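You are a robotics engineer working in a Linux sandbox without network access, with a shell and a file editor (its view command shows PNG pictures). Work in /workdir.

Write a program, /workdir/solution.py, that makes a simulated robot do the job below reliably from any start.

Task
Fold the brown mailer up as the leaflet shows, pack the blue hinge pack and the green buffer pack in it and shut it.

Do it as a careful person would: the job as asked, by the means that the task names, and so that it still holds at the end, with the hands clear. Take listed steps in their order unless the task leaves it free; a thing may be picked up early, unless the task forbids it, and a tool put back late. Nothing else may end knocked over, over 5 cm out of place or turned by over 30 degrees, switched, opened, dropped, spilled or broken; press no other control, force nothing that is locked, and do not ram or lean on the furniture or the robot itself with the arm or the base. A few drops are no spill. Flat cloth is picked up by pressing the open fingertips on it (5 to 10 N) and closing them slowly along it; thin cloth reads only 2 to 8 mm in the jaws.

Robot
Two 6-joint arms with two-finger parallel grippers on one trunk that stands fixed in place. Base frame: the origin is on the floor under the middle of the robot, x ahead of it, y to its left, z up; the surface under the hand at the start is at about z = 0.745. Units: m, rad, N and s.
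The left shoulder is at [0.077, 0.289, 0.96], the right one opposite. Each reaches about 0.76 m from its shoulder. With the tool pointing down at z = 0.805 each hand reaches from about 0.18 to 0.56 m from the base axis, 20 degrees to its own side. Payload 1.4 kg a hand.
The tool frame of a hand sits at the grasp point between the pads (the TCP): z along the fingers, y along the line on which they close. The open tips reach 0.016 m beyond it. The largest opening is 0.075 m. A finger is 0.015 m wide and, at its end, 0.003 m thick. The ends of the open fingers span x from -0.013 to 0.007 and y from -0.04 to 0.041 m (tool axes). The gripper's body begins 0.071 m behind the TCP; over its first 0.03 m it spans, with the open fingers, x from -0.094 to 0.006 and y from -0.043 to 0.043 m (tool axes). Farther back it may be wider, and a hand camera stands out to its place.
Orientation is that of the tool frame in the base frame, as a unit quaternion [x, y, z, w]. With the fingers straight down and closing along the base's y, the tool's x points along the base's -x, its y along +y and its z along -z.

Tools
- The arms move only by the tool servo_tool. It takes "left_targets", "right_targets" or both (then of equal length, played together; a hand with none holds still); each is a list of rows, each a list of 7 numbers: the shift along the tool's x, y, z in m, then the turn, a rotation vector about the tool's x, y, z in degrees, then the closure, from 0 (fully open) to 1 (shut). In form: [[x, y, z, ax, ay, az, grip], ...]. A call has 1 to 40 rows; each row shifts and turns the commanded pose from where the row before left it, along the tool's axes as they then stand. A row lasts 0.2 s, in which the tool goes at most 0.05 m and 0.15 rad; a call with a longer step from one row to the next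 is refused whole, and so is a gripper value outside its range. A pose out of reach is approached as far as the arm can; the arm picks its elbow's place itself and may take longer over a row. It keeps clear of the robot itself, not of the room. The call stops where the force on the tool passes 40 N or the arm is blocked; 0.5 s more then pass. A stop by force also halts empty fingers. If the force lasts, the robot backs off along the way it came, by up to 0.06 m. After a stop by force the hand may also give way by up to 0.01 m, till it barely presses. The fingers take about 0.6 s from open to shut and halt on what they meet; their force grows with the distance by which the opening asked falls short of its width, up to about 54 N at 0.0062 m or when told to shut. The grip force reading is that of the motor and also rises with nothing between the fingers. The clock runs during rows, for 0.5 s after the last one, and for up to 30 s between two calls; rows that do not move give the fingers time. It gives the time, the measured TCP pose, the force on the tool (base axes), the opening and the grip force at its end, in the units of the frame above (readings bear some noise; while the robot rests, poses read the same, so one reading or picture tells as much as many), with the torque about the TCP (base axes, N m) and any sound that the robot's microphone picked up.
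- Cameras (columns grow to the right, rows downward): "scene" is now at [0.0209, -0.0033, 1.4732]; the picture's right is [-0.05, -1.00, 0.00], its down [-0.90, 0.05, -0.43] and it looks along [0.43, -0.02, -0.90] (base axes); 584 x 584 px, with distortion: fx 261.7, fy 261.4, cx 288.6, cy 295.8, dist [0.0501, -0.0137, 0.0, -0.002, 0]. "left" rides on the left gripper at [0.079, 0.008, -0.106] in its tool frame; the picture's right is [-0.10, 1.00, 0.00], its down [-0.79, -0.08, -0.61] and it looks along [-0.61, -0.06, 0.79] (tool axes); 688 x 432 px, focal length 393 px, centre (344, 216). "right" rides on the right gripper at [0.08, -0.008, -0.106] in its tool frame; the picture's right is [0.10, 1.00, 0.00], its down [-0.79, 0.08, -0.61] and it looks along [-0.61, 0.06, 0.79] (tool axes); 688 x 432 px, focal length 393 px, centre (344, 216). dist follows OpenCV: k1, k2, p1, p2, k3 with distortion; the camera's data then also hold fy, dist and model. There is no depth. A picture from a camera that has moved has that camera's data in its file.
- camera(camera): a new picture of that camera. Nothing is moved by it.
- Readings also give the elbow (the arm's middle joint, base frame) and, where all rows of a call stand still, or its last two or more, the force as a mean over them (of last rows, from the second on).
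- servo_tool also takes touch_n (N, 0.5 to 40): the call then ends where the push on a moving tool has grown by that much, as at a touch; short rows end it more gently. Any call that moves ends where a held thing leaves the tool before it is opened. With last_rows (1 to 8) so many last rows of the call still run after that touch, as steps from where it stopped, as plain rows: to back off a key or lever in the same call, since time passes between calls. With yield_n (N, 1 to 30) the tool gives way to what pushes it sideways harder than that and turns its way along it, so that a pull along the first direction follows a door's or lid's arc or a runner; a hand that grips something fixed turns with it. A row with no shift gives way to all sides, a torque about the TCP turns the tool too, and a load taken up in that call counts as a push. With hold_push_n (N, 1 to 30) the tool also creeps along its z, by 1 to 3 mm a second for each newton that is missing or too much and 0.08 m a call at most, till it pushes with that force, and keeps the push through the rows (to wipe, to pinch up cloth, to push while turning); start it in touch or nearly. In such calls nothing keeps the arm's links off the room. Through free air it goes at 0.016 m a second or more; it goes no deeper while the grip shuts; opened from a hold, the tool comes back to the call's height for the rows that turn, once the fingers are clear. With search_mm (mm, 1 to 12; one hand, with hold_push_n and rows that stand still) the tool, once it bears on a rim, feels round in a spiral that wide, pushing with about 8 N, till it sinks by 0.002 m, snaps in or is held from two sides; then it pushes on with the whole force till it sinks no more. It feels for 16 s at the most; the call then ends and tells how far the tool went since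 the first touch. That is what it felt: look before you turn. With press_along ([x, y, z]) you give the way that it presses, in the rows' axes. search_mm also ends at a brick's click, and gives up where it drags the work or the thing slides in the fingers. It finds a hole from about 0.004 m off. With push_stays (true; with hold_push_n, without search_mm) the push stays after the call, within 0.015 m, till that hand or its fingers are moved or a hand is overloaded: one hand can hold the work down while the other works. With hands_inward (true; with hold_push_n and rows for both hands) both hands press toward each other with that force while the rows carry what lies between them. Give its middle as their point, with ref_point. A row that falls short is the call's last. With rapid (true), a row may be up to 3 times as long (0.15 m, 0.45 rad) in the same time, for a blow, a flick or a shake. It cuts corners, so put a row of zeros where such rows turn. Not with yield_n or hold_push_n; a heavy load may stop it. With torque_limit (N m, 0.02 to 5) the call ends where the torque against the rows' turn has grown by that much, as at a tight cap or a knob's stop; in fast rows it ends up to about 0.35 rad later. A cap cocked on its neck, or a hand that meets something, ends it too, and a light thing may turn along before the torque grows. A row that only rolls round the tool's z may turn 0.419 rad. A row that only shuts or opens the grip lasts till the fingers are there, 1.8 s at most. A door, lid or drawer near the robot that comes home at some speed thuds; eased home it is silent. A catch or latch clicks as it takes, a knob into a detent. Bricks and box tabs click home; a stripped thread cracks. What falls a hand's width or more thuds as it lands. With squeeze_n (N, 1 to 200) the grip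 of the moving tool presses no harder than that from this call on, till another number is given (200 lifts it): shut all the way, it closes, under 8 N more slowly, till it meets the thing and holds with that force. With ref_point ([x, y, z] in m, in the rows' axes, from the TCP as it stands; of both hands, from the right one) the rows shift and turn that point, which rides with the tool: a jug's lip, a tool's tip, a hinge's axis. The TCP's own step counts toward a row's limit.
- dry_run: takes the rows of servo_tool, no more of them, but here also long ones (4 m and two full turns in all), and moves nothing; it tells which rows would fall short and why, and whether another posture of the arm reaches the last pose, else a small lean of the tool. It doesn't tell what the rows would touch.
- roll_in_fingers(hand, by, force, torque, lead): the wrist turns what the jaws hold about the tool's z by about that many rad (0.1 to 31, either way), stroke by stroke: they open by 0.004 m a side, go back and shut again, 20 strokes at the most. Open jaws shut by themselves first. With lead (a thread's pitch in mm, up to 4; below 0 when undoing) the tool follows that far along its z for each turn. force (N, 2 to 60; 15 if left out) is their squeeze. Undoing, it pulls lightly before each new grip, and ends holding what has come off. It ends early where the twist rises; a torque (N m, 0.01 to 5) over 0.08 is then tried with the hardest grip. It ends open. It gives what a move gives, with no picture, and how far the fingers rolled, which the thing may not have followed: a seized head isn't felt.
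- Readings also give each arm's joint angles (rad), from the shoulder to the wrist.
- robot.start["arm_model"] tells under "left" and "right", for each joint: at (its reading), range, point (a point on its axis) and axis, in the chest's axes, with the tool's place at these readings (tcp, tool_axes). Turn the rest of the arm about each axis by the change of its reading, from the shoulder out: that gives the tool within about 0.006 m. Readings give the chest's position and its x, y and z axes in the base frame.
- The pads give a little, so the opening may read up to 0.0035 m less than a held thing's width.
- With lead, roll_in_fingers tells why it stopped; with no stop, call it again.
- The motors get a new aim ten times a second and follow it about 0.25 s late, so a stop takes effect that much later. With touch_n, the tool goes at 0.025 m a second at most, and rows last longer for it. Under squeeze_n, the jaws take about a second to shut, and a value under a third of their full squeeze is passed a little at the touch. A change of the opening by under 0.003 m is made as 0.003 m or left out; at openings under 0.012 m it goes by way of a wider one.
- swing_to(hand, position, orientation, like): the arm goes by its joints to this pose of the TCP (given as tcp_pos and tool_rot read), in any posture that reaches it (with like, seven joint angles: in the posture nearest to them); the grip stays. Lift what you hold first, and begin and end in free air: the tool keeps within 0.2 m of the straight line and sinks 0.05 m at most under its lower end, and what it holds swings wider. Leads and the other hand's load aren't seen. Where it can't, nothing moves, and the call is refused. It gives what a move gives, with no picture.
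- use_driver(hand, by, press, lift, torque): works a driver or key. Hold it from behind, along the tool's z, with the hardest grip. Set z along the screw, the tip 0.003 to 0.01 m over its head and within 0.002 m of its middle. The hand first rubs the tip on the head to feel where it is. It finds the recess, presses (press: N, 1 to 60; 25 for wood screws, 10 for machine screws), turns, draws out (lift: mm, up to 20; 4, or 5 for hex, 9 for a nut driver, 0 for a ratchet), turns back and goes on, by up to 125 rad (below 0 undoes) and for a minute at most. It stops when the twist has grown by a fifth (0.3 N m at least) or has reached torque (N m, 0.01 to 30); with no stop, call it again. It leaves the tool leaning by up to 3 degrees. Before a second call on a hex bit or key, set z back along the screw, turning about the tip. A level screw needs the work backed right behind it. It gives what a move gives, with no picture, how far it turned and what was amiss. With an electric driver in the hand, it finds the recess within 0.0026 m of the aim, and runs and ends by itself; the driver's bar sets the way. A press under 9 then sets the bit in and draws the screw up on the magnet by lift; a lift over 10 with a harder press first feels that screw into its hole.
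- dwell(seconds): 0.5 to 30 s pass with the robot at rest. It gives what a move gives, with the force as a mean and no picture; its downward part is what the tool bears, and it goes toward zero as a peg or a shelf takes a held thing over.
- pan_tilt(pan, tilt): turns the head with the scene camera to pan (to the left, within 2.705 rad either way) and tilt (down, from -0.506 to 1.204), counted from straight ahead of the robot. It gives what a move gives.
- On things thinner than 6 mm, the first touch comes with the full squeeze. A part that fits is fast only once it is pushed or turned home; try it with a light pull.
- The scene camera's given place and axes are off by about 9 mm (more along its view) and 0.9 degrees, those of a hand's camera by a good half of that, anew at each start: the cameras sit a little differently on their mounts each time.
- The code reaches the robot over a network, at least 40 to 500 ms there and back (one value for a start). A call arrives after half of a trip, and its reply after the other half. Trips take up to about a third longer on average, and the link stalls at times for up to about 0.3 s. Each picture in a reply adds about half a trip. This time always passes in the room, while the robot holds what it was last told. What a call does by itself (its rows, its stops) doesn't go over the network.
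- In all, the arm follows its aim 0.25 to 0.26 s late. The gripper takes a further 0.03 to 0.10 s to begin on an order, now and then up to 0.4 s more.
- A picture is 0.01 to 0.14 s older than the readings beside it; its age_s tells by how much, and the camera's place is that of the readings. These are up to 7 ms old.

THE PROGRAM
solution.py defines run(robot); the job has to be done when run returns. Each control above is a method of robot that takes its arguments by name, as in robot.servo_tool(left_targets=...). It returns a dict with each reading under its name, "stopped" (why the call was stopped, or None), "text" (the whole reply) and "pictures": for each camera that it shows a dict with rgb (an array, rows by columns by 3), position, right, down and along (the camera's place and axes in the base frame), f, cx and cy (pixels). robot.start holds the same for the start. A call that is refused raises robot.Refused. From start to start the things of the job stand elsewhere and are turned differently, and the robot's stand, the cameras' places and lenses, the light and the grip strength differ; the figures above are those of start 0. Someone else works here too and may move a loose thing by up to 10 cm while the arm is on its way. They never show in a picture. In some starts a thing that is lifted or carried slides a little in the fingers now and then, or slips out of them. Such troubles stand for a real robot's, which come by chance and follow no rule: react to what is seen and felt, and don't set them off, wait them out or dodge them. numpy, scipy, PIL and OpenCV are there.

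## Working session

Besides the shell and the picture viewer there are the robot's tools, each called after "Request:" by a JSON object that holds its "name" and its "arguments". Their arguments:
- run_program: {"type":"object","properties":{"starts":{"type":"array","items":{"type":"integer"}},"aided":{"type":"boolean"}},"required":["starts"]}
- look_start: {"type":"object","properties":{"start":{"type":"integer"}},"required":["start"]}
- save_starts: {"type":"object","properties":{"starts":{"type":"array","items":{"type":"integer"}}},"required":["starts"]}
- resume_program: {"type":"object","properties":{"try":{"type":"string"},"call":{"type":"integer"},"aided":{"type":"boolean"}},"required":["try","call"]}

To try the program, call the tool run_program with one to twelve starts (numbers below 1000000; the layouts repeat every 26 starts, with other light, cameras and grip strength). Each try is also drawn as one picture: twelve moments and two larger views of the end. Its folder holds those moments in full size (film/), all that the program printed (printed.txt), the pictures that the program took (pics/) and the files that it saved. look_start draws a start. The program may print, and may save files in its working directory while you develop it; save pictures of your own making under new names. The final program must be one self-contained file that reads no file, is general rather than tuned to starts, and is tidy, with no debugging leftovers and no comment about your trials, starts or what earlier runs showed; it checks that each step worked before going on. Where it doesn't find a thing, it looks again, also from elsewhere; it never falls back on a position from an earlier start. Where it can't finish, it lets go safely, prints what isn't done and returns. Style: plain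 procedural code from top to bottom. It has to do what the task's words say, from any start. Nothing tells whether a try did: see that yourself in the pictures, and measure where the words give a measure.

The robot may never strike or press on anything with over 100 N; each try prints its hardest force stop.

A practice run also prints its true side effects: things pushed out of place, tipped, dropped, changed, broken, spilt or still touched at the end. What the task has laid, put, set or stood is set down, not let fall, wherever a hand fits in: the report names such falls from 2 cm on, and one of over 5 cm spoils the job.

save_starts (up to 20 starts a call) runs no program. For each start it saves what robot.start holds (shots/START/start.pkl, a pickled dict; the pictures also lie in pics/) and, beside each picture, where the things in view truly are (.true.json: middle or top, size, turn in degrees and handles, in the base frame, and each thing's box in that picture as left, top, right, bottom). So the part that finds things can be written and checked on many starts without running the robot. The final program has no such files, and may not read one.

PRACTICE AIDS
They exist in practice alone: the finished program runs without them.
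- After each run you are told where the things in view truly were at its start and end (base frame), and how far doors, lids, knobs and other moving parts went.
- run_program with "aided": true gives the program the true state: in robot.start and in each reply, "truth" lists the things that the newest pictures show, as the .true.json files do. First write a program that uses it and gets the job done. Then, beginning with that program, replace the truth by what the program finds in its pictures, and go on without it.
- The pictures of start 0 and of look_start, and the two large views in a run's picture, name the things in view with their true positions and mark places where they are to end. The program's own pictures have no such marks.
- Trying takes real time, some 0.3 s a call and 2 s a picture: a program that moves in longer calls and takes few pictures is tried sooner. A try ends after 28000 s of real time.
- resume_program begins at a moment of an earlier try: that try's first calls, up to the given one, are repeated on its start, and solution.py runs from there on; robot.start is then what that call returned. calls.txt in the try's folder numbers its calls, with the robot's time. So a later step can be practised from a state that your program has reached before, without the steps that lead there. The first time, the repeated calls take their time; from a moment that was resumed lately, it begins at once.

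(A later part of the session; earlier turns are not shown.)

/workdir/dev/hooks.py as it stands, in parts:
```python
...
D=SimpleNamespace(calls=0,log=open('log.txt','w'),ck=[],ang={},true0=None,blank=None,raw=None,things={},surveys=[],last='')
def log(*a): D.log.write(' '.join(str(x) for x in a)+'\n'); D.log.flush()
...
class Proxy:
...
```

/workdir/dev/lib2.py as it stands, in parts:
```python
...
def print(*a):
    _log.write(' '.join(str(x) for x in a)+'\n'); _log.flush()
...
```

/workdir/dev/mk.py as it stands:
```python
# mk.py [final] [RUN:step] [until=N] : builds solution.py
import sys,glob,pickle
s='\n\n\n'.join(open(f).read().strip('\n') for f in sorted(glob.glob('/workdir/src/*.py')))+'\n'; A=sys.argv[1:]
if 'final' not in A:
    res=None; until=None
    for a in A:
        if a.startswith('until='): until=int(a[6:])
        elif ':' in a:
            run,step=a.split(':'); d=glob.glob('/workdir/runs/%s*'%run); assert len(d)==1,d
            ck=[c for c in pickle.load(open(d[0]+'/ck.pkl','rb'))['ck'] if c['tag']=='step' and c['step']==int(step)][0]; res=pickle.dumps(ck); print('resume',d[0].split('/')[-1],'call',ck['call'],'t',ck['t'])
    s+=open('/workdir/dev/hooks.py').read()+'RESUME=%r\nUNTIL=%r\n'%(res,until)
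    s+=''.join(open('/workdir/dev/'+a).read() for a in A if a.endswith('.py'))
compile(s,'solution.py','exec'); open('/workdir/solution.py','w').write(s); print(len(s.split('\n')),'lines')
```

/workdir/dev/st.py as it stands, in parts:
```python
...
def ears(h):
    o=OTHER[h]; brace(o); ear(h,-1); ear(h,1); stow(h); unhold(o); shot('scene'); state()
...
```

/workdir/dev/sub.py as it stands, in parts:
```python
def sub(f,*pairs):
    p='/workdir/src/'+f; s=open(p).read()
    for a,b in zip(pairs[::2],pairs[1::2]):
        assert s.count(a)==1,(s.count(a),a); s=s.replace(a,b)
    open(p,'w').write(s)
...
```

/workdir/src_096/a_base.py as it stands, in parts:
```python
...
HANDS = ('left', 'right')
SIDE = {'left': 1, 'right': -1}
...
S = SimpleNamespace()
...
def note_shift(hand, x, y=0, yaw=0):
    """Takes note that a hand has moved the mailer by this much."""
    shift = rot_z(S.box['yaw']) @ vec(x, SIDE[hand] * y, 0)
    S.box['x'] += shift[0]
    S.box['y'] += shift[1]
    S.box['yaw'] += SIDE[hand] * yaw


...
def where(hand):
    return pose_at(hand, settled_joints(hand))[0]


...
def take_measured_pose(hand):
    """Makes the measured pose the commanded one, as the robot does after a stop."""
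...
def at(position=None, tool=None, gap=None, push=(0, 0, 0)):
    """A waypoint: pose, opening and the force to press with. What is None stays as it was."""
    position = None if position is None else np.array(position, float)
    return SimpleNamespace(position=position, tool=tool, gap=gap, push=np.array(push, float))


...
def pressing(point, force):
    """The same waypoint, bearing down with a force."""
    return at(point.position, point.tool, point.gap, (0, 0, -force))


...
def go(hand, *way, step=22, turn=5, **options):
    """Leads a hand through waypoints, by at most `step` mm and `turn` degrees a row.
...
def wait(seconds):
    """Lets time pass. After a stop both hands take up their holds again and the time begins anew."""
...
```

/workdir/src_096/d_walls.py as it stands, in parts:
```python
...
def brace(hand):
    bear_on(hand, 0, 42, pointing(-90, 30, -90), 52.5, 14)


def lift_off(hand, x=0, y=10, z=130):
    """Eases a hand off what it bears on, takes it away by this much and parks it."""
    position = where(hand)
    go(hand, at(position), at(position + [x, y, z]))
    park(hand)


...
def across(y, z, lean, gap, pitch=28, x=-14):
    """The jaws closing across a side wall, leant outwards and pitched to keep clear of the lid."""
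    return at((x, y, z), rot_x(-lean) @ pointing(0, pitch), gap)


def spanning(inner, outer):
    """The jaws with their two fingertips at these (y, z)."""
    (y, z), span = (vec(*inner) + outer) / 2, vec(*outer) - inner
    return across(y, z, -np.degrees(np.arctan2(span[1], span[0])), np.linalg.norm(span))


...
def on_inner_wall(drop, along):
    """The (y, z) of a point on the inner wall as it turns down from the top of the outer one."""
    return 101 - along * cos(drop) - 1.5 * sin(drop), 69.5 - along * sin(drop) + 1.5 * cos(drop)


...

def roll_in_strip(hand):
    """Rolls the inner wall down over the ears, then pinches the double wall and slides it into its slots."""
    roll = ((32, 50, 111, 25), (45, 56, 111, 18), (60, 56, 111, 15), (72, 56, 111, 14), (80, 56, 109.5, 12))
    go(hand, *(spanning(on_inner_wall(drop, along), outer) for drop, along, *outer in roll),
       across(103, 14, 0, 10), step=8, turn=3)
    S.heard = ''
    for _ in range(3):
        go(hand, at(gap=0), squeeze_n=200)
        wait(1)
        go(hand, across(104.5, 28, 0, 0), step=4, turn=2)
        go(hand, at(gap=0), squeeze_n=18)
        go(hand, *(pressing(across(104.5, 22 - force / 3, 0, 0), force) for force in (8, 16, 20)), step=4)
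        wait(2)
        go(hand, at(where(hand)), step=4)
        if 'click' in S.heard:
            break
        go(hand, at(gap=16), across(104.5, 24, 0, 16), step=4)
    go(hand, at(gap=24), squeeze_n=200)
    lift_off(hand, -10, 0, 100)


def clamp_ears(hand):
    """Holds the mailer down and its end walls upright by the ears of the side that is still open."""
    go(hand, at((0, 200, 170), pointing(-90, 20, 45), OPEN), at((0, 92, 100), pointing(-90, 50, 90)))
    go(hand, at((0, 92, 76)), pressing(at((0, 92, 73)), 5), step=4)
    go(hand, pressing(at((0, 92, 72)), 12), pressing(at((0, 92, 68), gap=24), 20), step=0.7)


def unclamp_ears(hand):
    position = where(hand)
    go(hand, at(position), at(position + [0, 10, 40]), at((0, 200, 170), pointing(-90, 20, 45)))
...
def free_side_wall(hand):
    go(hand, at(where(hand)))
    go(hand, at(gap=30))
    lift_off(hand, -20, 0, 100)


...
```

```bash
cd /workdir && cat dev/v.sh; grep -n "== STEP" runs/098_start157/log.txt; awk '/== STEP 5/,0' runs/098_start157/log.txt | cut -c1-190 | head -90
```

```text
#!/bin/bash
# v.sh RUN_startN from to : log lines of these calls
awk -v a=$2 -v b=$3 '$1~/^[0-9]+$/{on=($1>=a&&$1<=b)} on' /workdir/runs/$1/log.txt | grep -v -E "let_go|release:|back_out:|^ +TRUE" | sed 's/\[ */[/g; s/  */ /g; s/ t=[0-9]*//' | cut -c1-${4:-150}
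1:== STEP 0 calibrate call 2 t=2
23:== STEP 1 raise_end_walls call 53 t=84
65:== STEP 2 crease_front_wall call 105 t=251
77:== STEP 3 fold_ears left call 118 t=293
97:== STEP 4 fold_ears right call 141 t=358
117:== STEP 5 fold_side_wall first call 164 t=424
== STEP 5 fold_side_wall first call 164 t=424
165 SURVEY survey_side:4 at 408 -19 1.0 moved 0 -0 q=0.91 miss=0 extra=0 F=79 B=71 Lid=1 lfe=70 lbe=70 lO=-0 lT=0 lI=1 rfe=70 rbe=72 
      TRUE box [0 0 0] 0 B=71 F=77 lbe=72 lfe=70 rbe=75 rfe=69
166 t=430 r bear_on:2 [-2 41 14] e [-2 -1  0] 0 F [0 1 1] op 54  | box [0 0 0] 0 
167 t=432 r bear_on:3 [-2 45  4] e [-2  3  1] 1 F [-1  0 17] op 54  | box [0 0 0] 0 
168 t=436 l flick:11 [ -3 238  16] e [-3  0 -1] 0 F [ 0 -1  0] op 30  | box [0 0 0] 0 
169 t=438 l flick:12 [ -3 239   3] e [-3  1 -3] 0 F [-2  0  4] op 29  | box [0 0 0] 0 
170 t=440 l flick:14 [ -2 232   3] e [-2 23 -1] 5 F [2 6 4] op 30  | box [0 0 0] 0 
172 t=442 l flick:16 [  0 220  51] e [ 0 25 -3] 5 F [0 4 1] op 30  | box [0 0 0] 0 lI=13 lO=6 lT=14
174 t=445 l flick:21 [  0 201  64] e [ 0 23 -2] 5 F [0 4 3] op 30  | box [0 0 0] 0 lI=18 lO=0 lT=39
175   wait 2 | box [0 0 0] 0 
176 t=450 l flick:23 [  0 261  81] e [0 2 1] 0 F [ 0  0 -1] op 30  | box [0 0 0] 0 lI=6 lT=18
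177 t=456 l lift_strip:4 [-14 205  28] e [ 0  0 -1] 0 F [ 1  2 -2] op 60  | box [0 0 0] 0 
178 t=457 l lift_strip:6 [-14 205  27] e [ 0  1 -1] 1 F [0 2 0] op 2  | box [0 0 0] 0 lO=7 lT=21
179 t=463 l lift_strip:11 [-12 126 102] e [ 2  7 -8] 2 F [-1  3 -5] op 2  | box [0 1 1] 0 F=73 lI=4 lO=73 lT=15 lbe=83 lfe=84
180   wait 5 | box [0 1 1] 0 
181 t=473 l lift_strip:13 [-14 184  73] e [ 0 -2 -5] 1 F [ 2 -6 -5] op 2  | box [0 2 1] 0 lI=2 lO=41 lT=9 lbe=72 lfe=70
182 t=474 l lift_strip:14 [-15 188  73] e [-1  2 -5] 1 F [ 0 -1 -1] op 30  | box [0 2 0] 0 lI=4 lO=39 lT=14
183 t=476 l lift_strip:15 [-15 269  86] e [-1 -1 -4] 0 F [1 0 0] op 0  | box [0 2 0] 0 
184 t=478 l stand_up_strip:2 [-14 204  45] e [0 0 2] 0 F [ 1  0 -1] op 0  | box [0 2 0] 0 
185 t=482 l stand_up_strip:4 [-11  92  67] e [3 1 5] 1 F [-1  2  1] op 59  | box [0 2 0] 0 lI=18 lO=95 lT=43 lbe=107 lfe=107
186 t=485 r lift_off:3 [ -1  51 136] e [ 0 -2  2] 1 F [ 0  0 -2] op 54  | box [ 1 -1  0] 0 lI=16 lbe=105 lfe=105
189 t=495 r clamp_ears:2 [-1 92 98] e [-1  0 -2] 1 F [-1  0  0] op 74  | box [ 2 -4  0] 0 lfe=103
190 t=497 r clamp_ears:3 [-1 93 72] e [-1  1 -1] 1 F [ 0 -2  8] op 74  | box [ 2 -4  0] 0 
191 t=499 r clamp_ears:4 [  0 100  54] e [  0   8 -14] 4 F [-4 -2 23] op 24  | box [ 2 -5  1] 0 F=92 lO=90 lT=48 lW=-3 lbe=90 lfe=90 rbe=69 rfe=64
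192 t=501 l crease_strip:1 [-6 84 54] e [ 8 -6 12] 3 F [-3  3  4] op 48  | box [ 2 -5  0] 0 F=89 lI=38 lT=66
193   wait 10 | box [ 2 -5  0] 0 lT=68
194 t=516 r unclamp_ears:2 [  0 201 172] e [0 1 2] 0 F [-2  0 -2] op 24  | box [ 2 -5  0] 0 B=91 F=84 rbe=63
  ! 197 stopped in row 13 (left hand): the held thing left the tool; the commanded pose is now the measured one []
201 t=527 l roll_in_strip:3 [-5 92 23] e [  9 -11   9] 3 F [-2 -1  5] op 10  | box [  2 -12   1] 0 B=85 lI=110 lW=-1
202 t=528 l roll_in_strip:7 [-6 93 23] e [  8 -10   9] 3 F [0 0 6] op 8  | box [  2 -12   4] 0 lI=112
204 t=531 l roll_in_strip:9 [-13 107  29] e [1 2 1] 0 F [ 0 -1 -1] op 8  | box [-7  2  4] 0 
205 t=532 l roll_in_strip:10 [-12 106  29] e [2 1 1] 0 F [ 0 -1 -1] op 9  | box [-7  3  4] 0 
206 t=534 l roll_in_strip:11 [-27 106  15] e [-13   2   0] 3 F [-1 -1 24] op 9  | box [-10   4   1] -1 
207   wait 2 | box [-10   4   1] -1 lI=110 lT=71
208 t=538 l roll_in_strip:13 [-18 104  24] e [ 9 -3  9] 2 F [2 0 1] op 9  | box [-12   1   1] -1 
209 t=540 l roll_in_strip:16 [-15 105  23] e [-1  1 -1] 0 F [-2  0  0] op 16  | box [-10   4   1] -2 lI=104 lT=69
210 t=541 l roll_in_strip:7 [-15 105  23] e [-1  1 -1] 0 F [0 0 0] op 8  | box [-8  1  1] -1 lI=112
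212 t=543 l roll_in_strip:9 [-14 105  27] e [ 0  0 -1] 0 F [-1  0 -2] op 8  | box [-8  1  4] -1 
213 t=544 l roll_in_strip:10 [-14 104  28] e [0 0 0] 0 F [ 1 -2 -2] op 9  | box [-8  1  4] -1 
214 t=546 l roll_in_strip:11 [-29 106  15] e [-15   1  -1] 3 F [-1 -1 24] op 9  | box [-12   4   1] 0 
215   wait 2 | box [-12   4   1] 0 lI=110 lT=71
216 t=550 l roll_in_strip:13 [-20 104  24] e [ 8 -1 10] 1 F [1 0 0] op 9  | box [-14   1   1] -1 
217 t=552 l roll_in_strip:16 [-15 105  22] e [-1  1 -2] 0 F [-1  0  0] op 16  | box [-11   4   1] -2 lI=104 lT=69
218 t=553 l roll_in_strip:7 [-15 105  23] e [-1  1 -1] 1 F [0 1 0] op 8  | box [-8  1  1] 0 lI=112
220 t=556 l roll_in_strip:9 [-16 107  26] e [-2  2 -2] 1 F [ 0 -1 -3] op 8  | box [-10   3   2] 0 
221 t=556 l roll_in_strip:10 [-16 106  26] e [-2  2 -2] 1 F [ 1 -1 -1] op 9  | box [-10   3   3] 0 
222 t=558 l roll_in_strip:11 [-29 107  14] e [-15   2  -1] 3 F [-2 -3 24] op 9  | box [-14   5   1] -1 
223   wait 2 | box [-14   5   1] -1 lI=109 lT=71
224 t=562 l roll_in_strip:13 [-21 106  23] e [8 0 9] 2 F [ 1 -1  2] op 9  | box [-14   4   2] -1 
225 t=564 l roll_in_strip:16 [-16 107  22] e [-2  2 -2] 0 F [-1  1  0] op 16  | box [-11   5   1] -1 lI=105 lT=68
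226 t=565 l roll_in_strip:17 [-14 104  24] e [0 0 0] 0 F [-1  0  1] op 24  | box [-11   7   1] -2 lI=98 lT=66
227 t=567 l lift_off:3 [-25 104 122] e [ 0  0 -2] 1 F [ 0 -1 -1] op 24  | box [-33  14  74] -1 TILT 29 B=83
  POOR FIT q=0.16 miss=4188 extra=335
  POOR FIT q=0.09 miss=2445 extra=552
232 t=574 l release:6 [-110  422  183] e [ 0  0 -1] 0 F [-1 -1 -1] op 74  | box [-108   68   65] 5 TILT 76 F=82 lI=66 lO=52 lT=42 lW=1 lbe=78 lfe=81
233 t=574 l release:7 [-110  422  183] e [ 0  0 -1] 0 F [-2 -1  0] op 74  | box [-108   68   65] 5 TILT 76 
234 t=575 r release:6 [-125  379  182] e [ 1  0 -1] 0 F [0 0 1] op 74  | box [-108   68   65] 5 TILT 76 
235 t=576 r release:7 [-125  379  182] e [ 0  0 -2] 0 F [1 0 0] op 74  | box [-108   68   65] 5 TILT 76 
  POOR FIT q=0.16 miss=4015 extra=326
  POOR FIT q=0.10 miss=2498 extra=535
238 t=578 l release:6 [-111  422  180] e [-1  0 -3] 1 F [-1 -1  0] op 74  | box [-108   68   65] 5 TILT 76 
239 t=579 l release:7 [-111  422  180] e [-1  0 -3] 1 F [0 1 1] op 74  | box [-108   68   65] 5 TILT 76 
240 t=580 r release:6 [-127  378  178] e [-1  0 -3] 1 F [1 0 0] op 74  | box [-108   68   65] 5 TILT 76 
241 t=580 r release:7 [-127  378  179] e [-1 -1 -3] 1 F [ 2 -1  1] op 74  | box [-108   68   65] 5 TILT 76 
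  POOR FIT q=0.15 miss=4160 extra=331
  POOR FIT q=0.09 miss=2484 extra=523
246 t=584 l release:6 [-111  423  180] e [0 1 0] 0 F [2 0 1] op 74  | box [-108   68   65] 5 TILT 76 
247 t=585 l release:7 [-112  422  179] e [ 0  1 -1] 1 F [ 0 -1  0] op 74  | box [-108   68   65] 5 TILT 76 
248 t=586 r release:6 [-125  379  184] e [0 1 0] 0 F [0 1 0] op 74  | box [-108   68   65] 5 TILT 76 
249 t=587 r release:7 [-124  379  184] e [0 0 0] 0 F [-1  0 -1] op 74  | box [-108   68   65] 5 TILT 76 
  POOR FIT q=0.15 miss=4180 extra=323
  POOR FIT q=0.09 miss=2524 extra=538
254 t=590 l release:6 [-111  423  183] e [ 0  0 -1] 0 F [1 0 0] op 74  | box [-108   68   65] 5 TILT 76 
255 t=591 l release:7 [-112  423  183] e [ 0  1 -1] 0 F [ 2 -1  1] op 74  | box [-108   68   65] 5 TILT 76 
256 t=592 r release:6 [-123  379  183] e [ 1  0 -1] 0 F [1 0 0] op 74  | box [-108   68   65] 5 TILT 76 
257 t=593 r release:7 [-123  379  183] e [ 1  0 -1] 0 F [0 1 0] op 74  | box [-108   68   65] 5 TILT 76 
  POOR FIT q=0.16 miss=4108 extra=335
  POOR FIT q=0.10 miss=2518 extra=454
260 t=595 l release:6 [-112  424  181] e [-1  1 -2] 0 F [2 0 1] op 74  | box [-108   68   65] 5 TILT 76 
261 t=596 l release:7 [-112  424  181] e [-1  1 -2] 0 F [ 1 -1  0] op 74  | box [-108   68   65] 5 TILT 76 
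262 t=596 r release:6 [-122  379  183] e [1 0 0] 0 F [-2  0  0] op 74  | box [-108   68   65] 5 TILT 76 
263 t=597 r release:7 [-122  380  183] e [1 1 0] 0 F [-1  0 -1] op 74  | box [-108   68   65] 5 TILT 76 
  POOR FIT q=0.15 miss=4154 extra=322
  POOR FIT q=0.08 miss=2529 extra=481
268 t=601 l release:6 [-112  423  186] e [0 1 1] 0 F [2 0 0] op 74  | box [-108   68   65] 5 TILT 76 
269 t=602 l release:7 [-112  423  185] e [0 1 0] 0 F [1 1 0] op 74  | box [-108   68   65] 5 TILT 76 
270 t=602 r release:6 [-120  380  183] e [2 0 0] 0 F [-1  2  0] op 74  | box [-108   68   65] 5 TILT 76 
271 t=603 r release:7 [-119  380  183] e [2 0 0] 0 F [-2  0  0] op 74  | box [-108   68   65] 5 TILT 76 
  POOR FIT q=0.17 miss=4201 extra=337
```

```bash
cd /workdir && ls runs/098_start157 runs/098_start157/film runs/099* | head -60; ls *.png start0 2>/dev/null | head -30
```

```text
runs/098_start157:
calls.txt
ck.pkl
film
film.png
log.txt
pics
printed.txt
solution.py

runs/098_start157/film:
00_0s.png
01_53s.png
02_89s.png
03_141s.png
04_251s.png
05_309s.png
06_424s.png
07_555s.png
08_577s.png
09_589s.png
10_599s.png
11_609s.png

runs/099_start157:
calls.txt
film
film.png
log.txt
printed.txt
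solution.py
start0:
pics
```

```bash
cd /workdir && cat runs/099_start157/log.txt | cut -c1-200 | tail -22; cat > dev/x8.py <<'EOF'
def run(robot):
    r=Proxy(robot); ck=pickle.loads(RESUME); s,d=pickle.loads(ck['state']); vars(S).update(s); vars(D).update(d); D.calls=0; S.robot=r; S.reply=r.start
    hand=S.lead
    for h in HANDS: take_measured_pose(h)
    S.arm[hand].gap=10
    S.heard=''
    for z0,sq,forces in TRIES:
        log('TRY',z0,sq)
        go(hand, at(gap=0), squeeze_n=200)
        wait(1)
        S.box.update(x=425, y=SIDE[hand]*10, yaw=0)
        go(hand, across(104.5, z0+5, 0, 0), step=4, turn=2)
        go(hand, at(gap=0), squeeze_n=sq)
        go(hand, *(pressing(across(104.5, z0-1 - force / 3, 0, 0), force) for force in forces), step=4)
        wait(2)
        go(hand, at(where(hand)), step=4)
        if 'click' in S.heard:
            break
        go(hand, at(gap=16), across(104.5, z0+1, 0, 16), step=4)
    print([l[:150] for l in open('log.txt').read().split('\n') if 'run:13' in l or 'wait' in l or 'TRY' in l or '!' in l])
TRIES=[(23,26,(8,18,28)),(23,26,(8,18,28)),(23,32,(10,20,32))]
EOF
python3 dev/mk.py 098_start157:5 x8.py
```

```text
14 t=546 l run:11 [-15 105  28] e [-1  0  0] 0 F [ 1 -2 -2] op 9  | box [-9  2  3] -1 
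15 t=548 l run:12 [-29 107  12] e [-15   3  -3] 3 F [-2  0 24] op 9  | box [-11   3  11] -1 TILT 6 
16   wait 2 | box [-11   3  11] -1 TILT 6 lI=108 lT=72
17 t=552 l run:14 [-17 108  23] e [11  0 11] 2 F [1 1 3] op 9  | box [-11   3  13] -1 TILT 6 
18 t=554 l run:17 [-15 105  22] e [-1  0 -2] 0 F [-1  1  0] op 16  | box [-8  5  1] 0 lI=105 lT=68
TRY 7 18
19 t=555 l run:8 [-15 106  22] e [-1  1 -2] 1 F [0 1 0] op 8  | box [-8  2  1] -1 lI=112
21 t=558 l run:10 [-15 106  27] e [-1  1 -1] 1 F [-1  0 -1] op 8  | box [-10   2   3] -1 
22 t=558 l run:11 [-15 106  27] e [-1  1 -1] 1 F [ 1  0 -2] op 9  | box [-10   3   3] -1 
23 t=560 l run:12 [-29 108  12] e [-15   4  -3] 3 F [-1 -1 24] op 9  | box [-13   4  13] -1 TILT 7 
24   wait 2 | box [-13   4  13] -1 TILT 7 lI=109 lT=71
25 t=564 l run:14 [-20 109  21] e [9 0 9] 2 F [2 0 2] op 9  | box [-13   4  15] -1 TILT 7 
26 t=566 l run:17 [-16 106  22] e [-2  2 -2] 1 F [-2  2  0] op 16  | box [-8  5  1] -1 lI=105 lT=68
TRY 0 26
27 t=567 l run:8 [-15 105  22] e [-1  1 -2] 1 F [ 0  1 -1] op 8  | box [-9  2  1] -1 lI=111 lT=70
29 t=569 l run:10 [-16 106  26] e [-2  2 -2] 1 F [ 0  0 -2] op 8  | box [-10   3   3] -1 
30 t=571 l run:11 [-16 106  27] e [-2  1 -1] 1 F [ 1  0 -2] op 9  | box [-10   3   3] -1 
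  ! 31  ["left hand out of reach, approached as far as the arm can: row 9 (row 9: the arm would meet the robot's body; short by 0.013 m and 0.052 rad)"]
32 t=574 l run:12 [-22 106  20] e [10 -1 12] 2 F [-3  3  8] op 9 SHORT 19 | box [-13   4   0] -1 lI=109
33   wait 2 | box [-13   4   0] -1 
34 t=578 l run:14 [-21 106  26] e [1 1 6] 1 F [-2  1 -1] op 9  | box [-16   3   4] -1 
35 t=580 l run:17 [-16 106  24] e [-2  1  0] 0 F [ 1 -1 -1] op 16  | box [-12   5   0] -2 lI=105 lT=68
resume 098_start157 call 164 t 423.8
1781 lines
```

Request:
{"name": "resume_program", "arguments": {"try": "098_start157", "call": 201, "aided": true}}

```text
start 157: the program ran to its end; ended at 573 s after 30 calls; force stops 0; side effects: spares mailer left side is still touched; spares mailer left inner is still touched; picture: runs/100_start157/film.png
truly, at the start (base frame, m): brown mailer middle [0.425, -0.025, 0.746], turned -90.0 degrees; blue hinge pack middle [0.486, 0.331, 0.755], turned 13.0 degrees; brown mailer inside top [0.429, -0.025, 0.748], turned -90.0 degrees; green buffer pack middle [0.475, -0.371, 0.754], turned -74.0 degrees; brown mailer left front ear middle [0.326, 0.11, 0.746], turned to -0.0 degrees (shut 90.0, open 0.0); brown mailer right front ear middle [0.326, -0.16, 0.746], turned to -0.0 degrees (shut 90.0, open 0.0); brown mailer left outer wall middle [0.425, 0.117, 0.746], turned to 0.0 degrees (shut 90.0, open 0.0); brown mailer left wall top middle [0.425, 0.155, 0.746], turned to 0.0 degrees (shut 90.0, open 0.0); brown mailer front wall middle [0.325, -0.025, 0.746], turned to 0.0 degrees (shut 90.0, open 0.0); brown mailer left inner wall middle [0.425, 0.192, 0.746], turned to 0.0 degrees (shut 90.0, open 0.0); brown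 mailer right outer wall middle [0.425, -0.167, 0.746], turned to 0.0 degrees (shut 90.0, open 0.0); brown mailer right wall top middle [0.425, -0.205, 0.746], turned to 0.0 degrees (shut 90.0, open 0.0); brown mailer right inner wall middle [0.425, -0.242, 0.746], turned to 0.0 degrees (shut 90.0, open 0.0); brown mailer left back ear middle [0.524, 0.11, 0.746], turned to 0.0 degrees (shut 90.0, open 0.0); brown mailer right back ear middle [0.524, -0.16, 0.746], turned to 0.0 degrees (shut 90.0, open 0.0); brown mailer back wall middle [0.526, -0.025, 0.746], turned to -0.0 degrees (shut 90.0, open 0.0)
truly, at the end (base frame, m): brown mailer middle [0.414, -0.011, 0.747], turned -94.0 degrees; blue hinge pack middle [0.486, 0.331, 0.755], turned 13.0 degrees; brown mailer inside top [0.418, -0.012, 0.748], turned -94.0 degrees; green buffer pack middle [0.475, -0.371, 0.754], turned -74.0 degrees; brown mailer left inner wall middle [0.42, 0.09, 0.782], turned to 100.2 degrees (shut 90.0, open 0.0); brown mailer left outer wall middle [0.421, 0.097, 0.781], turned to 89.8 degrees (shut 90.0, open 0.0); brown mailer left wall top middle [0.42, 0.093, 0.815], turned to 80.1 degrees (shut 90.0, open 0.0); brown mailer left front ear middle [0.382, 0.096, 0.781], turned to 89.6 degrees (shut 90.0, open 0.0); brown mailer left lid wing middle [0.496, 0.106, 0.88], turned to -1.4 degrees (shut 90.0, open 0.0); brown mailer front wall middle [0.345, -0.007, 0.78], turned to 87.0 degrees (shut 90.0, open 0.0); brown mailer back wall middle [0.482, -0.016, 0.781], turned to 87.0 degrees (shut 90.0, open 0.0); brown mailer lid middle [0.487, -0.016, 0.879], turned to -0.6 degrees (shut 90.0, open 0.0); brown mailer right front ear middle [0.364, -0.127, 0.781], turned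 to 63.2 degrees (shut 90.0, open 0.0); brown mailer right back ear middle [0.447, -0.132, 0.781], turned to 63.4 degrees (shut 90.0, open 0.0); brown mailer tuck flap middle [0.493, -0.017, 0.974], turned to 0.0 degrees (shut 90.0, open 0.0); brown mailer right outer wall middle [0.404, -0.154, 0.747], turned to -0.0 degrees (shut 90.0, open 0.0)
truly, parts that move: brown mailer left front ear turns from 90 (shut) to 0 (open) degrees: -0 at the start, -0 to 89.6 on the way, 89.6 at the end; brown mailer right front ear turns from 90 (shut) to 0 (open) degrees: -0 at the start, -0 to 63.2 on the way, 63.2 at the end; brown mailer left outer wall turns from 90 (shut) to 0 (open) degrees: 0 at the start, 0 to 90 on the way, 89.8 at the end; brown mailer left wall top turns from 90 (shut) to 0 (open) degrees: 0 at the start, 0 to 80.1 on the way, 80.1 at the end; brown mailer front wall turns from 90 (shut) to 0 (open) degrees: 0 at the start, 0 to 87 on the way, 87 at the end; brown mailer left inner wall turns from 90 (shut) to 0 (open) degrees: 0 at the start, 0 to 109.8 on the way, 100.2 at the end; brown mailer right outer wall turns from 90 (shut) to 0 (open) degrees: 0 at the start, -0.3 to 0.6 on the way, -0 at the end; brown mailer right wall top turns from 90 (shut) to 0 (open) degrees: 0 at the start, 0 to 0 on the way, 0 at the end
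['TRY 23 26', '7 t=538 l run:13 [-29 102   8] e [-15  -3  -5] 3 F [ 0 -1 30] op 9  | box [-10   1   1] -1 ', '8   wait 2 | box [-10   1   1] -1 lI=106 lT=74', 'TRY 23 26', '15 t=551 l run:13 [-26 101  12] e [-12  -4   0] 3 F [-2 -2 31] op 9  | box [-13  -1   1] -1 lI=103 lT=77', '16   wait 2 | box [-13  -1   1] -1 lI=101 lT=79', 'TRY 23 32', '23 t=564 l run:13 [-26 100  14] e [-12  -5   3] 3 F [-1 -3 36] op 9  | box [-15  -1   1] -1 ', "  ! 24 stopped (left hand): the arm was blocked; the commanded pose is now the measured one ['heard: click, click']", '27 t=568 l wait:10 [-24 100  16] e [-10  -5   5] 2 F [-3 -2 32] op 9  | box [-15  -2   1] -1 F=86', '28 t=569 r wait:10 [-135  409  184] e [0 0 0] 0 F [-1  0  0] op 74  | box [-15  -2   1] -1 ', '29   wait 2 | box [-14  -2   1] -1 ']
```

```bash
cd /workdir && cut -c1-170 runs/100_start157/log.txt; for s in 150 151 153 158 161 143; do echo == $s; awk '/== STEP 5/,/== STEP 6/' runs/09[58]_start$s/log.txt | grep -A12 "roll_in_strip:3 " | grep -E "roll_in_strip:11|wait|click" | cut -c1-150; done
```

```text
TRY 23 26
3 t=530 l run:8 [-4 93 24] e [ 0 -1  1] 0 F [ 0 -1  0] op 8  | box [  2 -12   4] -1 B=85 F=84 lI=110 lO=90 lT=70 lbe=72 lfe=90 rbe=63 rfe=63
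5 t=535 l run:11 [-15 104  26] e [-1  0 -2] 0 F [ 1 -1 -2] op 8  | box [-9  1  3] 0 
6 t=535 l run:12 [-14 104  27] e [ 0 -1 -1] 0 F [ 1 -1 -1] op 9  | box [-9  1  3] 0 
7 t=538 l run:13 [-29 102   8] e [-15  -3  -5] 3 F [ 0 -1 30] op 9  | box [-10   1   1] -1 
8   wait 2 | box [-10   1   1] -1 lI=106 lT=74
9 t=542 l run:15 [-18  97  23] e [12 -4 15] 3 F [1 0 3] op 9  | box [-12  -6   1] -1 
10 t=544 l run:18 [-12 102  29] e [ 2 -2  5] 1 F [ 0  0 -2] op 16  | box [-11  -4   0] -1 
TRY 23 26
11 t=545 l run:8 [-12 103  29] e [ 2 -2  5] 1 F [-1  0  1] op 8  | box [-12  -1   1] -1 
13 t=548 l run:11 [-13 103  29] e [ 1 -1  1] 0 F [ 1  0 -1] op 8  | box [-13  -2   1] -1 
14 t=548 l run:12 [-13 104  29] e [ 1 -1  1] 0 F [ 0  0 -1] op 9  | box [-13  -1   1] -1 
15 t=551 l run:13 [-26 101  12] e [-12  -4   0] 3 F [-2 -2 31] op 9  | box [-13  -1   1] -1 lI=103 lT=77
16   wait 2 | box [-13  -1   1] -1 lI=101 lT=79
17 t=556 l run:15 [-14 101  27] e [12  1 15] 2 F [0 2 6] op 9  | box [-13  -3   0] -1 
18 t=557 l run:18 [-10 101  31] e [ 4 -3  7] 1 F [0 1 0] op 16  | box [-13  -4   0] -1 
TRY 23 32
19 t=558 l run:8 [-10 101  32] e [ 4 -3  8] 1 F [0 0 0] op 8  | box [-13  -3   1] -1 
21 t=561 l run:11 [-10 102  32] e [ 4 -3  4] 1 F [ 0  0 -1] op 8  | box [-13  -3   1] -1 
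22 t=561 l run:12 [-12 103  33] e [ 2 -2  5] 0 F [ 0 -1 -1] op 9  | box [-15  -1   1] -1 
23 t=564 l run:13 [-26 100  14] e [-12  -5   3] 3 F [-1 -3 36] op 9  | box [-15  -1   1] -1 
  ! 24 stopped (left hand): the arm was blocked; the commanded pose is now the measured one ['heard: click, click']
27 t=568 l wait:10 [-24 100  16] e [-10  -5   5] 2 F [-3 -2 32] op 9  | box [-15  -2   1] -1 F=86
28 t=569 r wait:10 [-135  409  184] e [0 0 0] 0 F [-1  0  0] op 74  | box [-15  -2   1] -1 
29   wait 2 | box [-14  -2   1] -1 
30 t=573 l run:15 [-12  99  30] e [11 -1 15] 2 F [3 0 6] op 9  | box [-14  -4   1] -1 B=87
== 150
  ! 202  ['heard: click, click']
202 t=563 l roll_in_strip:11 [-22 109  16] e [-8  5  1] 2 F [-3  0 27] op 9  | box [-8  0  1] -1 lI=100 lT=80
203   wait 2 | box [-8  0  1] -1 F=87
== 151
204 t=616 r roll_in_strip:11 [-27 110  13] e [-13   6  -2] 3 F [-3  0 25] op 9  | box [-14  -4   0] 0 rI=103 rT=77
  ! 205  ['heard: click, click']
205   wait 2 | box [-14  -4   0] 0 rI=101 rT=80
== 153
209 t=537 l roll_in_strip:11 [-23 106  17] e [-9  1  1] 2 F [-1  0 24] op 9  | box [-9  0  1] -1 lI=102 lT=79
  ! 210  ['heard: click, click']
210   wait 2 | box [-9  0  1] -1 F=87 lI=100
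== 158
228 t=571 l roll_in_strip:11 [-21 108  17] e [-7  3  2] 2 F [-2  1 25] op 9  | box [-7  1  1] -0 lI=103 lT=77
  ! 229  ['heard: click, click']
229   wait 2 | box [-7  1  1] -0 B=87 F=87 lI=100 lT=81
== 161
197 t=536 r roll_in_strip:11 [-18 105  22] e [-4  1  7] 1 F [-3 -1 26] op 10  | box [-4  4  1] -1 rI=110 rT=69
  ! 198  ['heard: click, click']
198   wait 2 | box [-5  5  1] -1 rI=99 rT=81
== 143
218 t=600 r roll_in_strip:11 [-19 104  20] e [-5  0  5] 1 F [-2 -1 25] op 9  | box [-5  2  1] 0 rI=104 rT=76
  ! 219  ['heard: click, click']
219   wait 2 | box [-5  2  1] 0 rI=100 rT=80
```

```bash
cd /workdir && cat dev/sub.py && python3 - <<'EOF'
import sys; sys.path.insert(0,'dev')
from sub import *
old=open('src/d_walls.py').read()
a=old.index('def roll_in_strip(hand):'); b=old.index('def clamp_ears(hand):')
new='''def roll_in_strip(hand):
    """Rolls the inner wall down over the ears."""
    roll = ((32, 50, 111, 25), (45, 56, 111, 18), (60, 56, 111, 15), (72, 56, 111, 14), (80, 56, 109.5, 12))
    go(hand, *(spanning(on_inner_wall(drop, along), outer) for drop, along, *outer in roll),
       across(103, 14, 0, 10), step=8, turn=3)


def slide_home(hand, alone):
    """Pinches the double wall and slides down it, harder and harder; tells whether its tabs have clicked.

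    A hand that holds the mailer alone takes it further out for the harder pushes, to clear the robot.
    """
    S.heard = ''
    for force in (20, 20, 28, 28, 32):
        go(hand, at(gap=0), squeeze_n=200)
        wait(1)
        if alone and force > 20:
            note_shift(hand, 8, 12)
        go(hand, across(104.5, 28, 0, 0), step=4, turn=2)
        go(hand, at(gap=0), squeeze_n=force - 2)
        go(hand, *(pressing(across(104.5, 22 - push / 3, 0, 0), push) for push in (8, 16, force)), step=4)
        wait(2)
        go(hand, at(where(hand)), step=4)
        if 'click' in S.heard:
            return True
        go(hand, at(gap=16), across(104.5, 24, 0, 16), step=4)
    return False


'''
open('src/d_walls.py','w').write(old[:a]+new+old[b:])
sub('d_walls.py','''        roll_in_strip(hand)
        if order == 'second':
            free_side_wall(other)
''','''        roll_in_strip(hand)
        # An inner wall that has not locked springs against the finger and would lift the mailer with it.
        braced = not slide_home(hand, order == 'first') and order == 'first'
        if braced:
            brace(other)
        go(hand, at(gap=24), squeeze_n=200)
        lift_off(hand, -10, 0, 100)
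        if braced:
            lift_off(other)
        if order == 'second':
            free_side_wall(other)
''')
EOF
cat > dev/x9.py <<'EOF'
# force the no-click path on the first go
_sh=slide_home; N=[0]
def slide_home(hand, alone):
    N[0]+=1
    if N[0]>1: return _sh(hand, alone)
    go(hand, at(gap=0), squeeze_n=200); wait(1); go(hand, across(104.5, 28, 0, 0), step=4, turn=2)
    go(hand, at(gap=16), across(104.5, 24, 0, 16), step=4)
    return False
EOF
python3 dev/mk.py 098_start157:5 until=7 x9.py
```

```text
def sub(f,*pairs):
    p='/workdir/src/'+f; s=open(p).read()
    for a,b in zip(pairs[::2],pairs[1::2]):
        assert s.count(a)==1,(s.count(a),a); s=s.replace(a,b)
    open(p,'w').write(s)
def between(f,a,b,new):
    p='/workdir/src/'+f; s=open(p).read(); i=s.index(a); j=s.index(b,i) if b else len(s); open(p,'w').write(s[:i]+new+s[j:])
resume 098_start157 call 164 t 423.8
1784 lines
```

Request:
{"name": "resume_program", "arguments": {"try": "098_start157", "call": 164, "aided": true}}

```text
start 157: the program ran to its end; ended at 878 s after 196 calls; force stops 0; side effects: none; picture: runs/101_start157/film.png
truly, at the start (base frame, m): brown mailer middle [0.425, -0.025, 0.746], turned -90.0 degrees; blue hinge pack middle [0.486, 0.331, 0.755], turned 13.0 degrees; brown mailer inside top [0.429, -0.025, 0.748], turned -90.0 degrees; green buffer pack middle [0.475, -0.371, 0.754], turned -74.0 degrees; brown mailer left front ear middle [0.326, 0.11, 0.746], turned to -0.0 degrees (shut 90.0, open 0.0); brown mailer right front ear middle [0.326, -0.16, 0.746], turned to -0.0 degrees (shut 90.0, open 0.0); brown mailer left outer wall middle [0.425, 0.117, 0.746], turned to 0.0 degrees (shut 90.0, open 0.0); brown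 mailer left wall top middle [0.425, 0.155, 0.746], turned to 0.0 degrees (shut 90.0, open 0.0); brown mailer front wall middle [0.325, -0.025, 0.746], turned to 0.0 degrees (shut 90.0, open 0.0); brown mailer left inner wall middle [0.425, 0.192, 0.746], turned to 0.0 degrees (shut 90.0, open 0.0); brown mailer right outer wall middle [0.425, -0.167, 0.746], turned to 0.0 degrees (shut 90.0, open 0.0); brown mailer right wall top middle [0.425, -0.205, 0.746], turned to 0.0 degrees (shut 90.0, open 0.0); brown mailer right inner wall middle [0.425, -0.242, 0.746], turned to 0.0 degrees (shut 90.0, open 0.0); brown mailer left back ear middle [0.524, 0.11, 0.746], turned to 0.0 degrees (shut 90.0, open 0.0); brown mailer right back ear middle [0.524, -0.16, 0.746], turned to 0.0 degrees (shut 90.0, open 0.0); brown mailer back wall middle [0.526, -0.025, 0.746], turned to -0.0 degrees (shut 90.0, open 0.0)
truly, at the end (base frame, m): brown mailer middle [0.421, -0.013, 0.746], turned -94.0 degrees; blue hinge pack middle [0.486, 0.331, 0.755], turned 13.0 degrees; brown mailer inside top [0.425, -0.014, 0.748], turned -94.0 degrees; green buffer pack middle [0.475, -0.371, 0.754], turned -74.0 degrees; brown mailer left wall top middle [0.428, 0.092, 0.815], turned to 86.2 degrees (shut 90.0, open 0.0); brown mailer left lid wing middle [0.498, 0.104, 0.881], turned to 0.0 degrees (shut 90.0, open 0.0); brown mailer left front ear middle [0.392, 0.094, 0.78], turned to 89.6 degrees (shut 90.0, open 0.0); brown mailer right lid wing middle [0.48, -0.141, 0.881], turned to 0.0 degrees (shut 90.0, open 0.0); brown mailer right wall top middle [0.413, -0.118, 0.815], turned to 89.8 degrees (shut 90.0, open 0.0); brown mailer left outer wall middle [0.429, 0.095, 0.781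], turned to 89.6 degrees (shut 90.0, open 0.0); brown mailer right front ear middle [0.377, -0.115, 0.78], turned to 89.6 degrees (shut 90.0, open 0.0); brown mailer left inner wall middle [0.428, 0.088, 0.781], turned to 93.2 degrees (shut 90.0, open 0.0); brown mailer right outer wall middle [0.413, -0.122, 0.781], turned to 89.6 degrees (shut 90.0, open 0.0); brown mailer right inner wall middle [0.414, -0.114, 0.781], turned to 89.6 degrees (shut 90.0, open 0.0); brown mailer left back ear middle [0.465, 0.089, 0.78], turned to 89.6 degrees (shut 90.0, open 0.0); brown mailer right back ear middle [0.45, -0.121, 0.78], turned to 89.6 degrees (shut 90.0, open 0.0)
truly, parts that move: brown mailer left front ear turns from 90 (shut) to 0 (open) degrees: -0 at the start, -2.4 to 125.2 on the way, 89.6 at the end; brown mailer right front ear turns from 90 (shut) to 0 (open) degrees: -0 at the start, -2.4 to 155 on the way, 89.6 at the end; brown mailer left outer wall turns from 90 (shut) to 0 (open) degrees: 0 at the start, 0 to 95.1 on the way, 89.6 at the end; brown mailer left wall top turns from 90 (shut) to 0 (open) degrees: 0 at the start, -0.2 to 88.4 on the way, 86.2 at the end; brown mailer front wall turns from 90 (shut) to 0 (open) degrees: 0 at the start, 0 to 136.3 on the way, 89.2 at the end; brown mailer left inner wall turns from 90 (shut) to 0 (open) degrees: 0 at the start, 0 to 110.1 on the way, 93.2 at the end; brown mailer right outer wall turns from 90 (shut) to 0 (open) degrees: 0 at the start, 0 to 90.4 on the way, 89.6 at the end; brown mailer right wall top turns from 90 (shut) to 0 (open) degrees: 0 at the start, 0 to 92.4 on the way, 89.8 at the end
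```

```bash
cd /workdir && awk '/== STEP 5/,/== STEP 6/' runs/101_start157/log.txt | sed 's/\[ */[/g; s/  */ /g' | grep -v -E "release:|flick|lift_strip" | cut -c1-170 | tail -75
```

```text
189 t=495 r clamp_ears:2 [-2 93 98] e [-2 1 -2] 1 F [-1 0 0] op 74 | box [1 -3 0] 0 lI=15 lbe=104 lfe=104
190 t=497 r clamp_ears:3 [-2 92 72] e [-2 0 -1] 1 F [0 -2 8] op 74 | box [2 -2 0] 0 
191 t=499 r clamp_ears:4 [-4 98 55] e [-4 6 -13] 5 F [1 -2 23] op 24 | box [2 -3 1] 0 F=92 lO=90 lT=49 lbe=90 lfe=90 rbe=70 rfe=65
192 t=501 l crease_strip:1 [-9 86 55] e [5 -4 13] 3 F [-4 4 6] op 47 | box [2 -3 0] 0 lI=34 lT=69
193 wait 10 | box [2 -3 0] 0 lI=36 lT=72
194 t=516 r unclamp_ears:2 [1 201 172] e [1 1 2] 0 F [-1 1 -1] op 24 | box [2 -3 0] 0 B=86 rfe=62
197 t=523 l roll_in_strip:3 [-4 86 26] e [10 -17 12] 5 F [-1 1 2] op 13 | box [6 -15 1] 0 F=86 lI=103
198 t=524 l slide_home:3 [-4 88 26] e [10 -15 12] 4 F [-1 -1 3] op 12 | box [6 -15 1] 0 lI=106 lT=70
200 t=527 l slide_home:3 [-11 102 30] e [3 -2 2] 1 F [0 -2 -1] op 8 | box [-6 -3 3] -1 lI=109
201 t=528 l slide_home:4 [-13 105 24] e [1 1 0] 0 F [-1 1 1] op 17 | box [-6 -2 0] -1 
 ! 202 ['the right forearm leant on something, up to 8 N']
202 t=533 r bear_on:2 [-5 44 8] e [-5 2 -6] 1 F [-1 0 0] op 53 | box [-6 -2 3] -1 B=84
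203 t=535 r bear_on:3 [-2 43 4] e [-2 1 1] 1 F [1 -1 17] op 53 | box [-4 4 0] -1 F=84 lI=103
204 t=536 l fold_side_wall:28 [-13 106 24] e [1 1 0] 0 F [-1 0 2] op 24 | box [-4 4 0] -1 lI=98
205 t=538 l lift_off:3 [-24 105 127] e [-1 -1 3] 0 F [0 1 -1] op 24 | box [-4 4 0] -1 B=81 F=81 lI=63 lO=52 lT=48 lbe=81 lfe=80
208 t=545 r lift_off:3 [-3 53 134] e [-1 0 -1] 0 F [-1 0 -3] op 53 | box [-4 4 0] -1 Lid=-2
211 SURVEY survey_side:4 at 404 -16 0.9 moved -4 4 q=0.94 miss=0 extra=0 F=88 B=82 Lid=1 lO=52 lT=49 lI=63 rfe=70 rbe=72 
 TRUE box [0 1 0] -1 B=81 F=81 Lid=-2 lI=63 lO=52 lT=48 lbe=81 lfe=80 rbe=70 rfe=62
211 FAILED the left side wall has not locked
216 SURVEY survey_side:4 at 404 -15 0.7 moved 0 0 q=0.96 miss=0 extra=0 F=88 B=81 Lid=1 lO=50 lT=53 lI=62 rfe=70 rbe=72 
 TRUE box [0 0 0] -0 B=81 F=81 Lid=-2 lI=63 lO=52 lT=48 lbe=81 lfe=80 rbe=70 rfe=62
217 t=560 r bear_on:2 [-3 42 14] e [-3 0 0] 1 F [-1 -1 1] op 53 | box [0 0 0] -0 
218 t=562 r bear_on:3 [-3 44 4] e [-3 2 1] 1 F [-2 -2 17] op 53 | box [0 0 0] -0 
219 t=566 l stand_up_strip:2 [-15 203 44] e [-1 -1 1] 0 F [1 1 0] op 0 | box [0 0 0] -0 
220 t=570 l stand_up_strip:4 [-10 95 64] e [4 4 1] 1 F [2 1 0] op 59 | box [0 0 0] -0 B=78 F=78 lI=61 lO=83 lT=46 lbe=88 lfe=88
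221 t=573 r lift_off:3 [-2 54 135] e [1 0 1] 1 F [1 0 -1] op 53 | box [3 -19 1] 2 lO=60 lbe=81 lfe=81
224 t=583 r clamp_ears:2 [-2 94 98] e [-2 2 -2] 0 F [-2 1 0] op 75 | box [3 -20 1] 2 
225 t=585 r clamp_ears:3 [1 93 72] e [1 1 -1] 1 F [0 -1 7] op 74 | box [3 -20 1] 2 F=80
226 t=588 r clamp_ears:4 [-5 97 61] e [-5 5 -7] 5 F [0 -1 28] op 24 | box [5 -20 2] 2 F=92 lO=58 lbe=83 lfe=89 rfe=60
 ! 227 stopped in row 7 (left hand): the held thing left the tool; the commanded pose is now the measured one []
231 t=594 l crease_strip:1 [-7 76 59] e [7 -14 17] 4 F [0 1 6] op 48 | box [8 -30 0] 2 B=84 lI=69 lO=70 lT=44 lbe=87 rfe=54
232 wait 10 | box [8 -30 0] 2 lT=46
233 t=609 r unclamp_ears:2 [1 200 172] e [1 0 2] 0 F [1 0 -1] op 24 | box [8 -30 0] 2 F=85 Lid=0 lfe=87
 ! 236 stopped in row 13 (left hand): the held thing left the tool; the commanded pose is now the measured one []
240 t=619 l roll_in_strip:3 [-13 100 17] e [1 -3 3] 1 F [0 0 2] op 10 | box [-2 -4 0] -0 lI=110 lO=90 lT=69 lbe=90 lfe=90
241 t=620 l slide_home:7 [-13 100 17] e [1 -3 3] 1 F [-1 1 3] op 8 | box [-2 -4 1] -0 
243 t=623 l slide_home:11 [-16 107 26] e [-2 2 -2] 1 F [0 0 -1] op 8 | box [-6 3 6] -0 lT=71
244 t=624 l slide_home:12 [-15 106 27] e [-1 2 -1] 1 F [0 0 -2] op 9 | box [-6 2 8] -0 
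245 t=626 l slide_home:13 [-33 108 10] e [-19 4 -6] 4 F [-1 -2 22] op 9 | box [-14 6 0] -0 lI=108
246 wait 2 | box [-14 6 0] -0 lI=106 lT=74
247 t=630 l slide_home:15 [-25 108 17] e [9 0 8] 2 F [1 -1 4] op 9 | box [-14 6 1] -0 
248 t=632 l slide_home:18 [-15 104 23] e [-1 0 -1] 0 F [-2 1 0] op 16 | box [-12 4 0] -0 
249 t=633 l slide_home:7 [-14 104 24] e [0 0 0] 0 F [-2 0 1] op 8 | box [-11 1 1] -0 
251 t=636 l slide_home:11 [-15 106 27] e [-1 1 -1] 1 F [1 -1 -2] op 8 | box [-13 2 2] -0 
252 t=637 l slide_home:12 [-15 106 27] e [-1 1 -1] 1 F [0 -1 -2] op 9 | box [-13 3 2] -0 
253 t=639 l slide_home:13 [-27 105 15] e [-13 1 0] 3 F [0 -2 24] op 9 | box [-15 3 1] -0 
254 wait 2 | box [-15 3 1] -0 lI=103 lT=77
255 t=643 l slide_home:15 [-18 104 24] e [9 -1 9] 2 F [1 -1 2] op 9 | box [-16 1 1] -0 
256 t=645 l slide_home:18 [-12 104 28] e [2 -1 4] 1 F [-2 1 1] op 16 | box [-16 1 0] -0 
257 t=646 l slide_home:7 [-12 104 28] e [2 0 4] 1 F [-1 1 1] op 8 | box [-16 0 1] -0 
259 t=649 l slide_home:11 [-14 104 29] e [0 -1 1] 0 F [1 -2 0] op 8 | box [-21 -1 1] -0 
260 t=649 l slide_home:12 [-14 104 29] e [0 -1 1] 0 F [1 -2 0] op 9 | box [-21 0 1] -1 
 ! 261 ["left hand out of reach, approached as far as the arm can: row 8 (row 8: the arm would meet the robot's body; short by 0.005 m and 0.017 rad)"]
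262 t=652 l slide_home:13 [-17 101 26] e [11 -1 13] 3 F [-3 2 8] op 9 SHORT 14 | box [-21 0 1] -1 
263 wait 2 | box [-21 0 0] -1 
264 t=656 l slide_home:15 [-16 102 34] e [1 1 7] 1 F [-1 0 -1] op 9 | box [-23 -1 7] -1 
265 t=658 l slide_home:18 [-15 105 27] e [-1 1 3] 0 F [1 0 -1] op 16 | box [-23 -1 0] -1 rfe=56
266 t=659 l slide_home:7 [-14 106 27] e [0 1 3] 0 F [0 0 0] op 8 | box [-21 1 1] -0 
268 t=662 l slide_home:11 [-17 106 27] e [-3 2 -1] 0 F [1 -1 -1] op 8 | box [-23 2 1] -0 
269 t=663 l slide_home:12 [-17 107 27] e [-3 2 -1] 0 F [0 0 -1] op 9 | box [-23 2 1] -0 
270 t=665 l slide_home:13 [-31 104 11] e [-17 -1 -2] 4 F [-2 -3 32] op 9 | box [-23 2 1] -0 
 ! 271 ['heard: click, click']
271 wait 2 | box [-23 2 1] -0 B=87 F=87 lI=100 lT=80
272 t=670 l slide_home:15 [-19 101 26] e [13 -3 15] 3 F [1 1 3] op 9 | box [-25 -2 1] -0 
273 t=671 l fold_side_wall:28 [-20 99 25] e [11 -4 14] 2 F [1 0 0] op 24 | box [-25 -2 0] -0 
274 t=672 l lift_off:3 [-29 102 125] e [1 2 0] 0 F [0 1 -1] op 24 | box [-25 -2 0] -0 
277 SURVEY survey_side:4 at 395 7 -0.0 moved -25 -2 q=0.95 miss=0 extra=0 F=88 B=87 Lid=1 rfe=70 rbe=72 
 TRUE box [0 -1 0] 0 B=87 F=87 lI=100 lO=90 lT=80 lbe=90 lfe=90 rbe=69 rfe=56
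278 t=682 l fold_side_wall:36 [-3 105 83] e [-3 2 -2] 0 F [0 0 1] op 0 | box [0 -1 0] 0 
279 t=685 l fold_side_wall:37 [-9 102 65] e [-9 -1 -7] 2 F [2 -1 20] op 0 | box [0 -1 1] 0 lI=93 lT=86
280 wait 2 | box [0 -1 1] 0 lT=88
281 t=690 l fold_side_wall:39 [1 105 131] e [1 2 1] 1 F [-2 0 -2] op 0 | box [0 -1 0] 0 
284 SURVEY survey_side:4 at 395 7 -0.1 moved 0 0 q=0.93 miss=2 extra=0 F=88 B=88 Lid=1 rfe=70 rbe=72 
 TRUE box [-1 -1 0] 0 B=88 F=88 lI=92 lO=90 lT=88 lbe=90 lfe=90 rbe=69 rfe=56
== STEP 6 fold_side_wall second call 284 t=695
```

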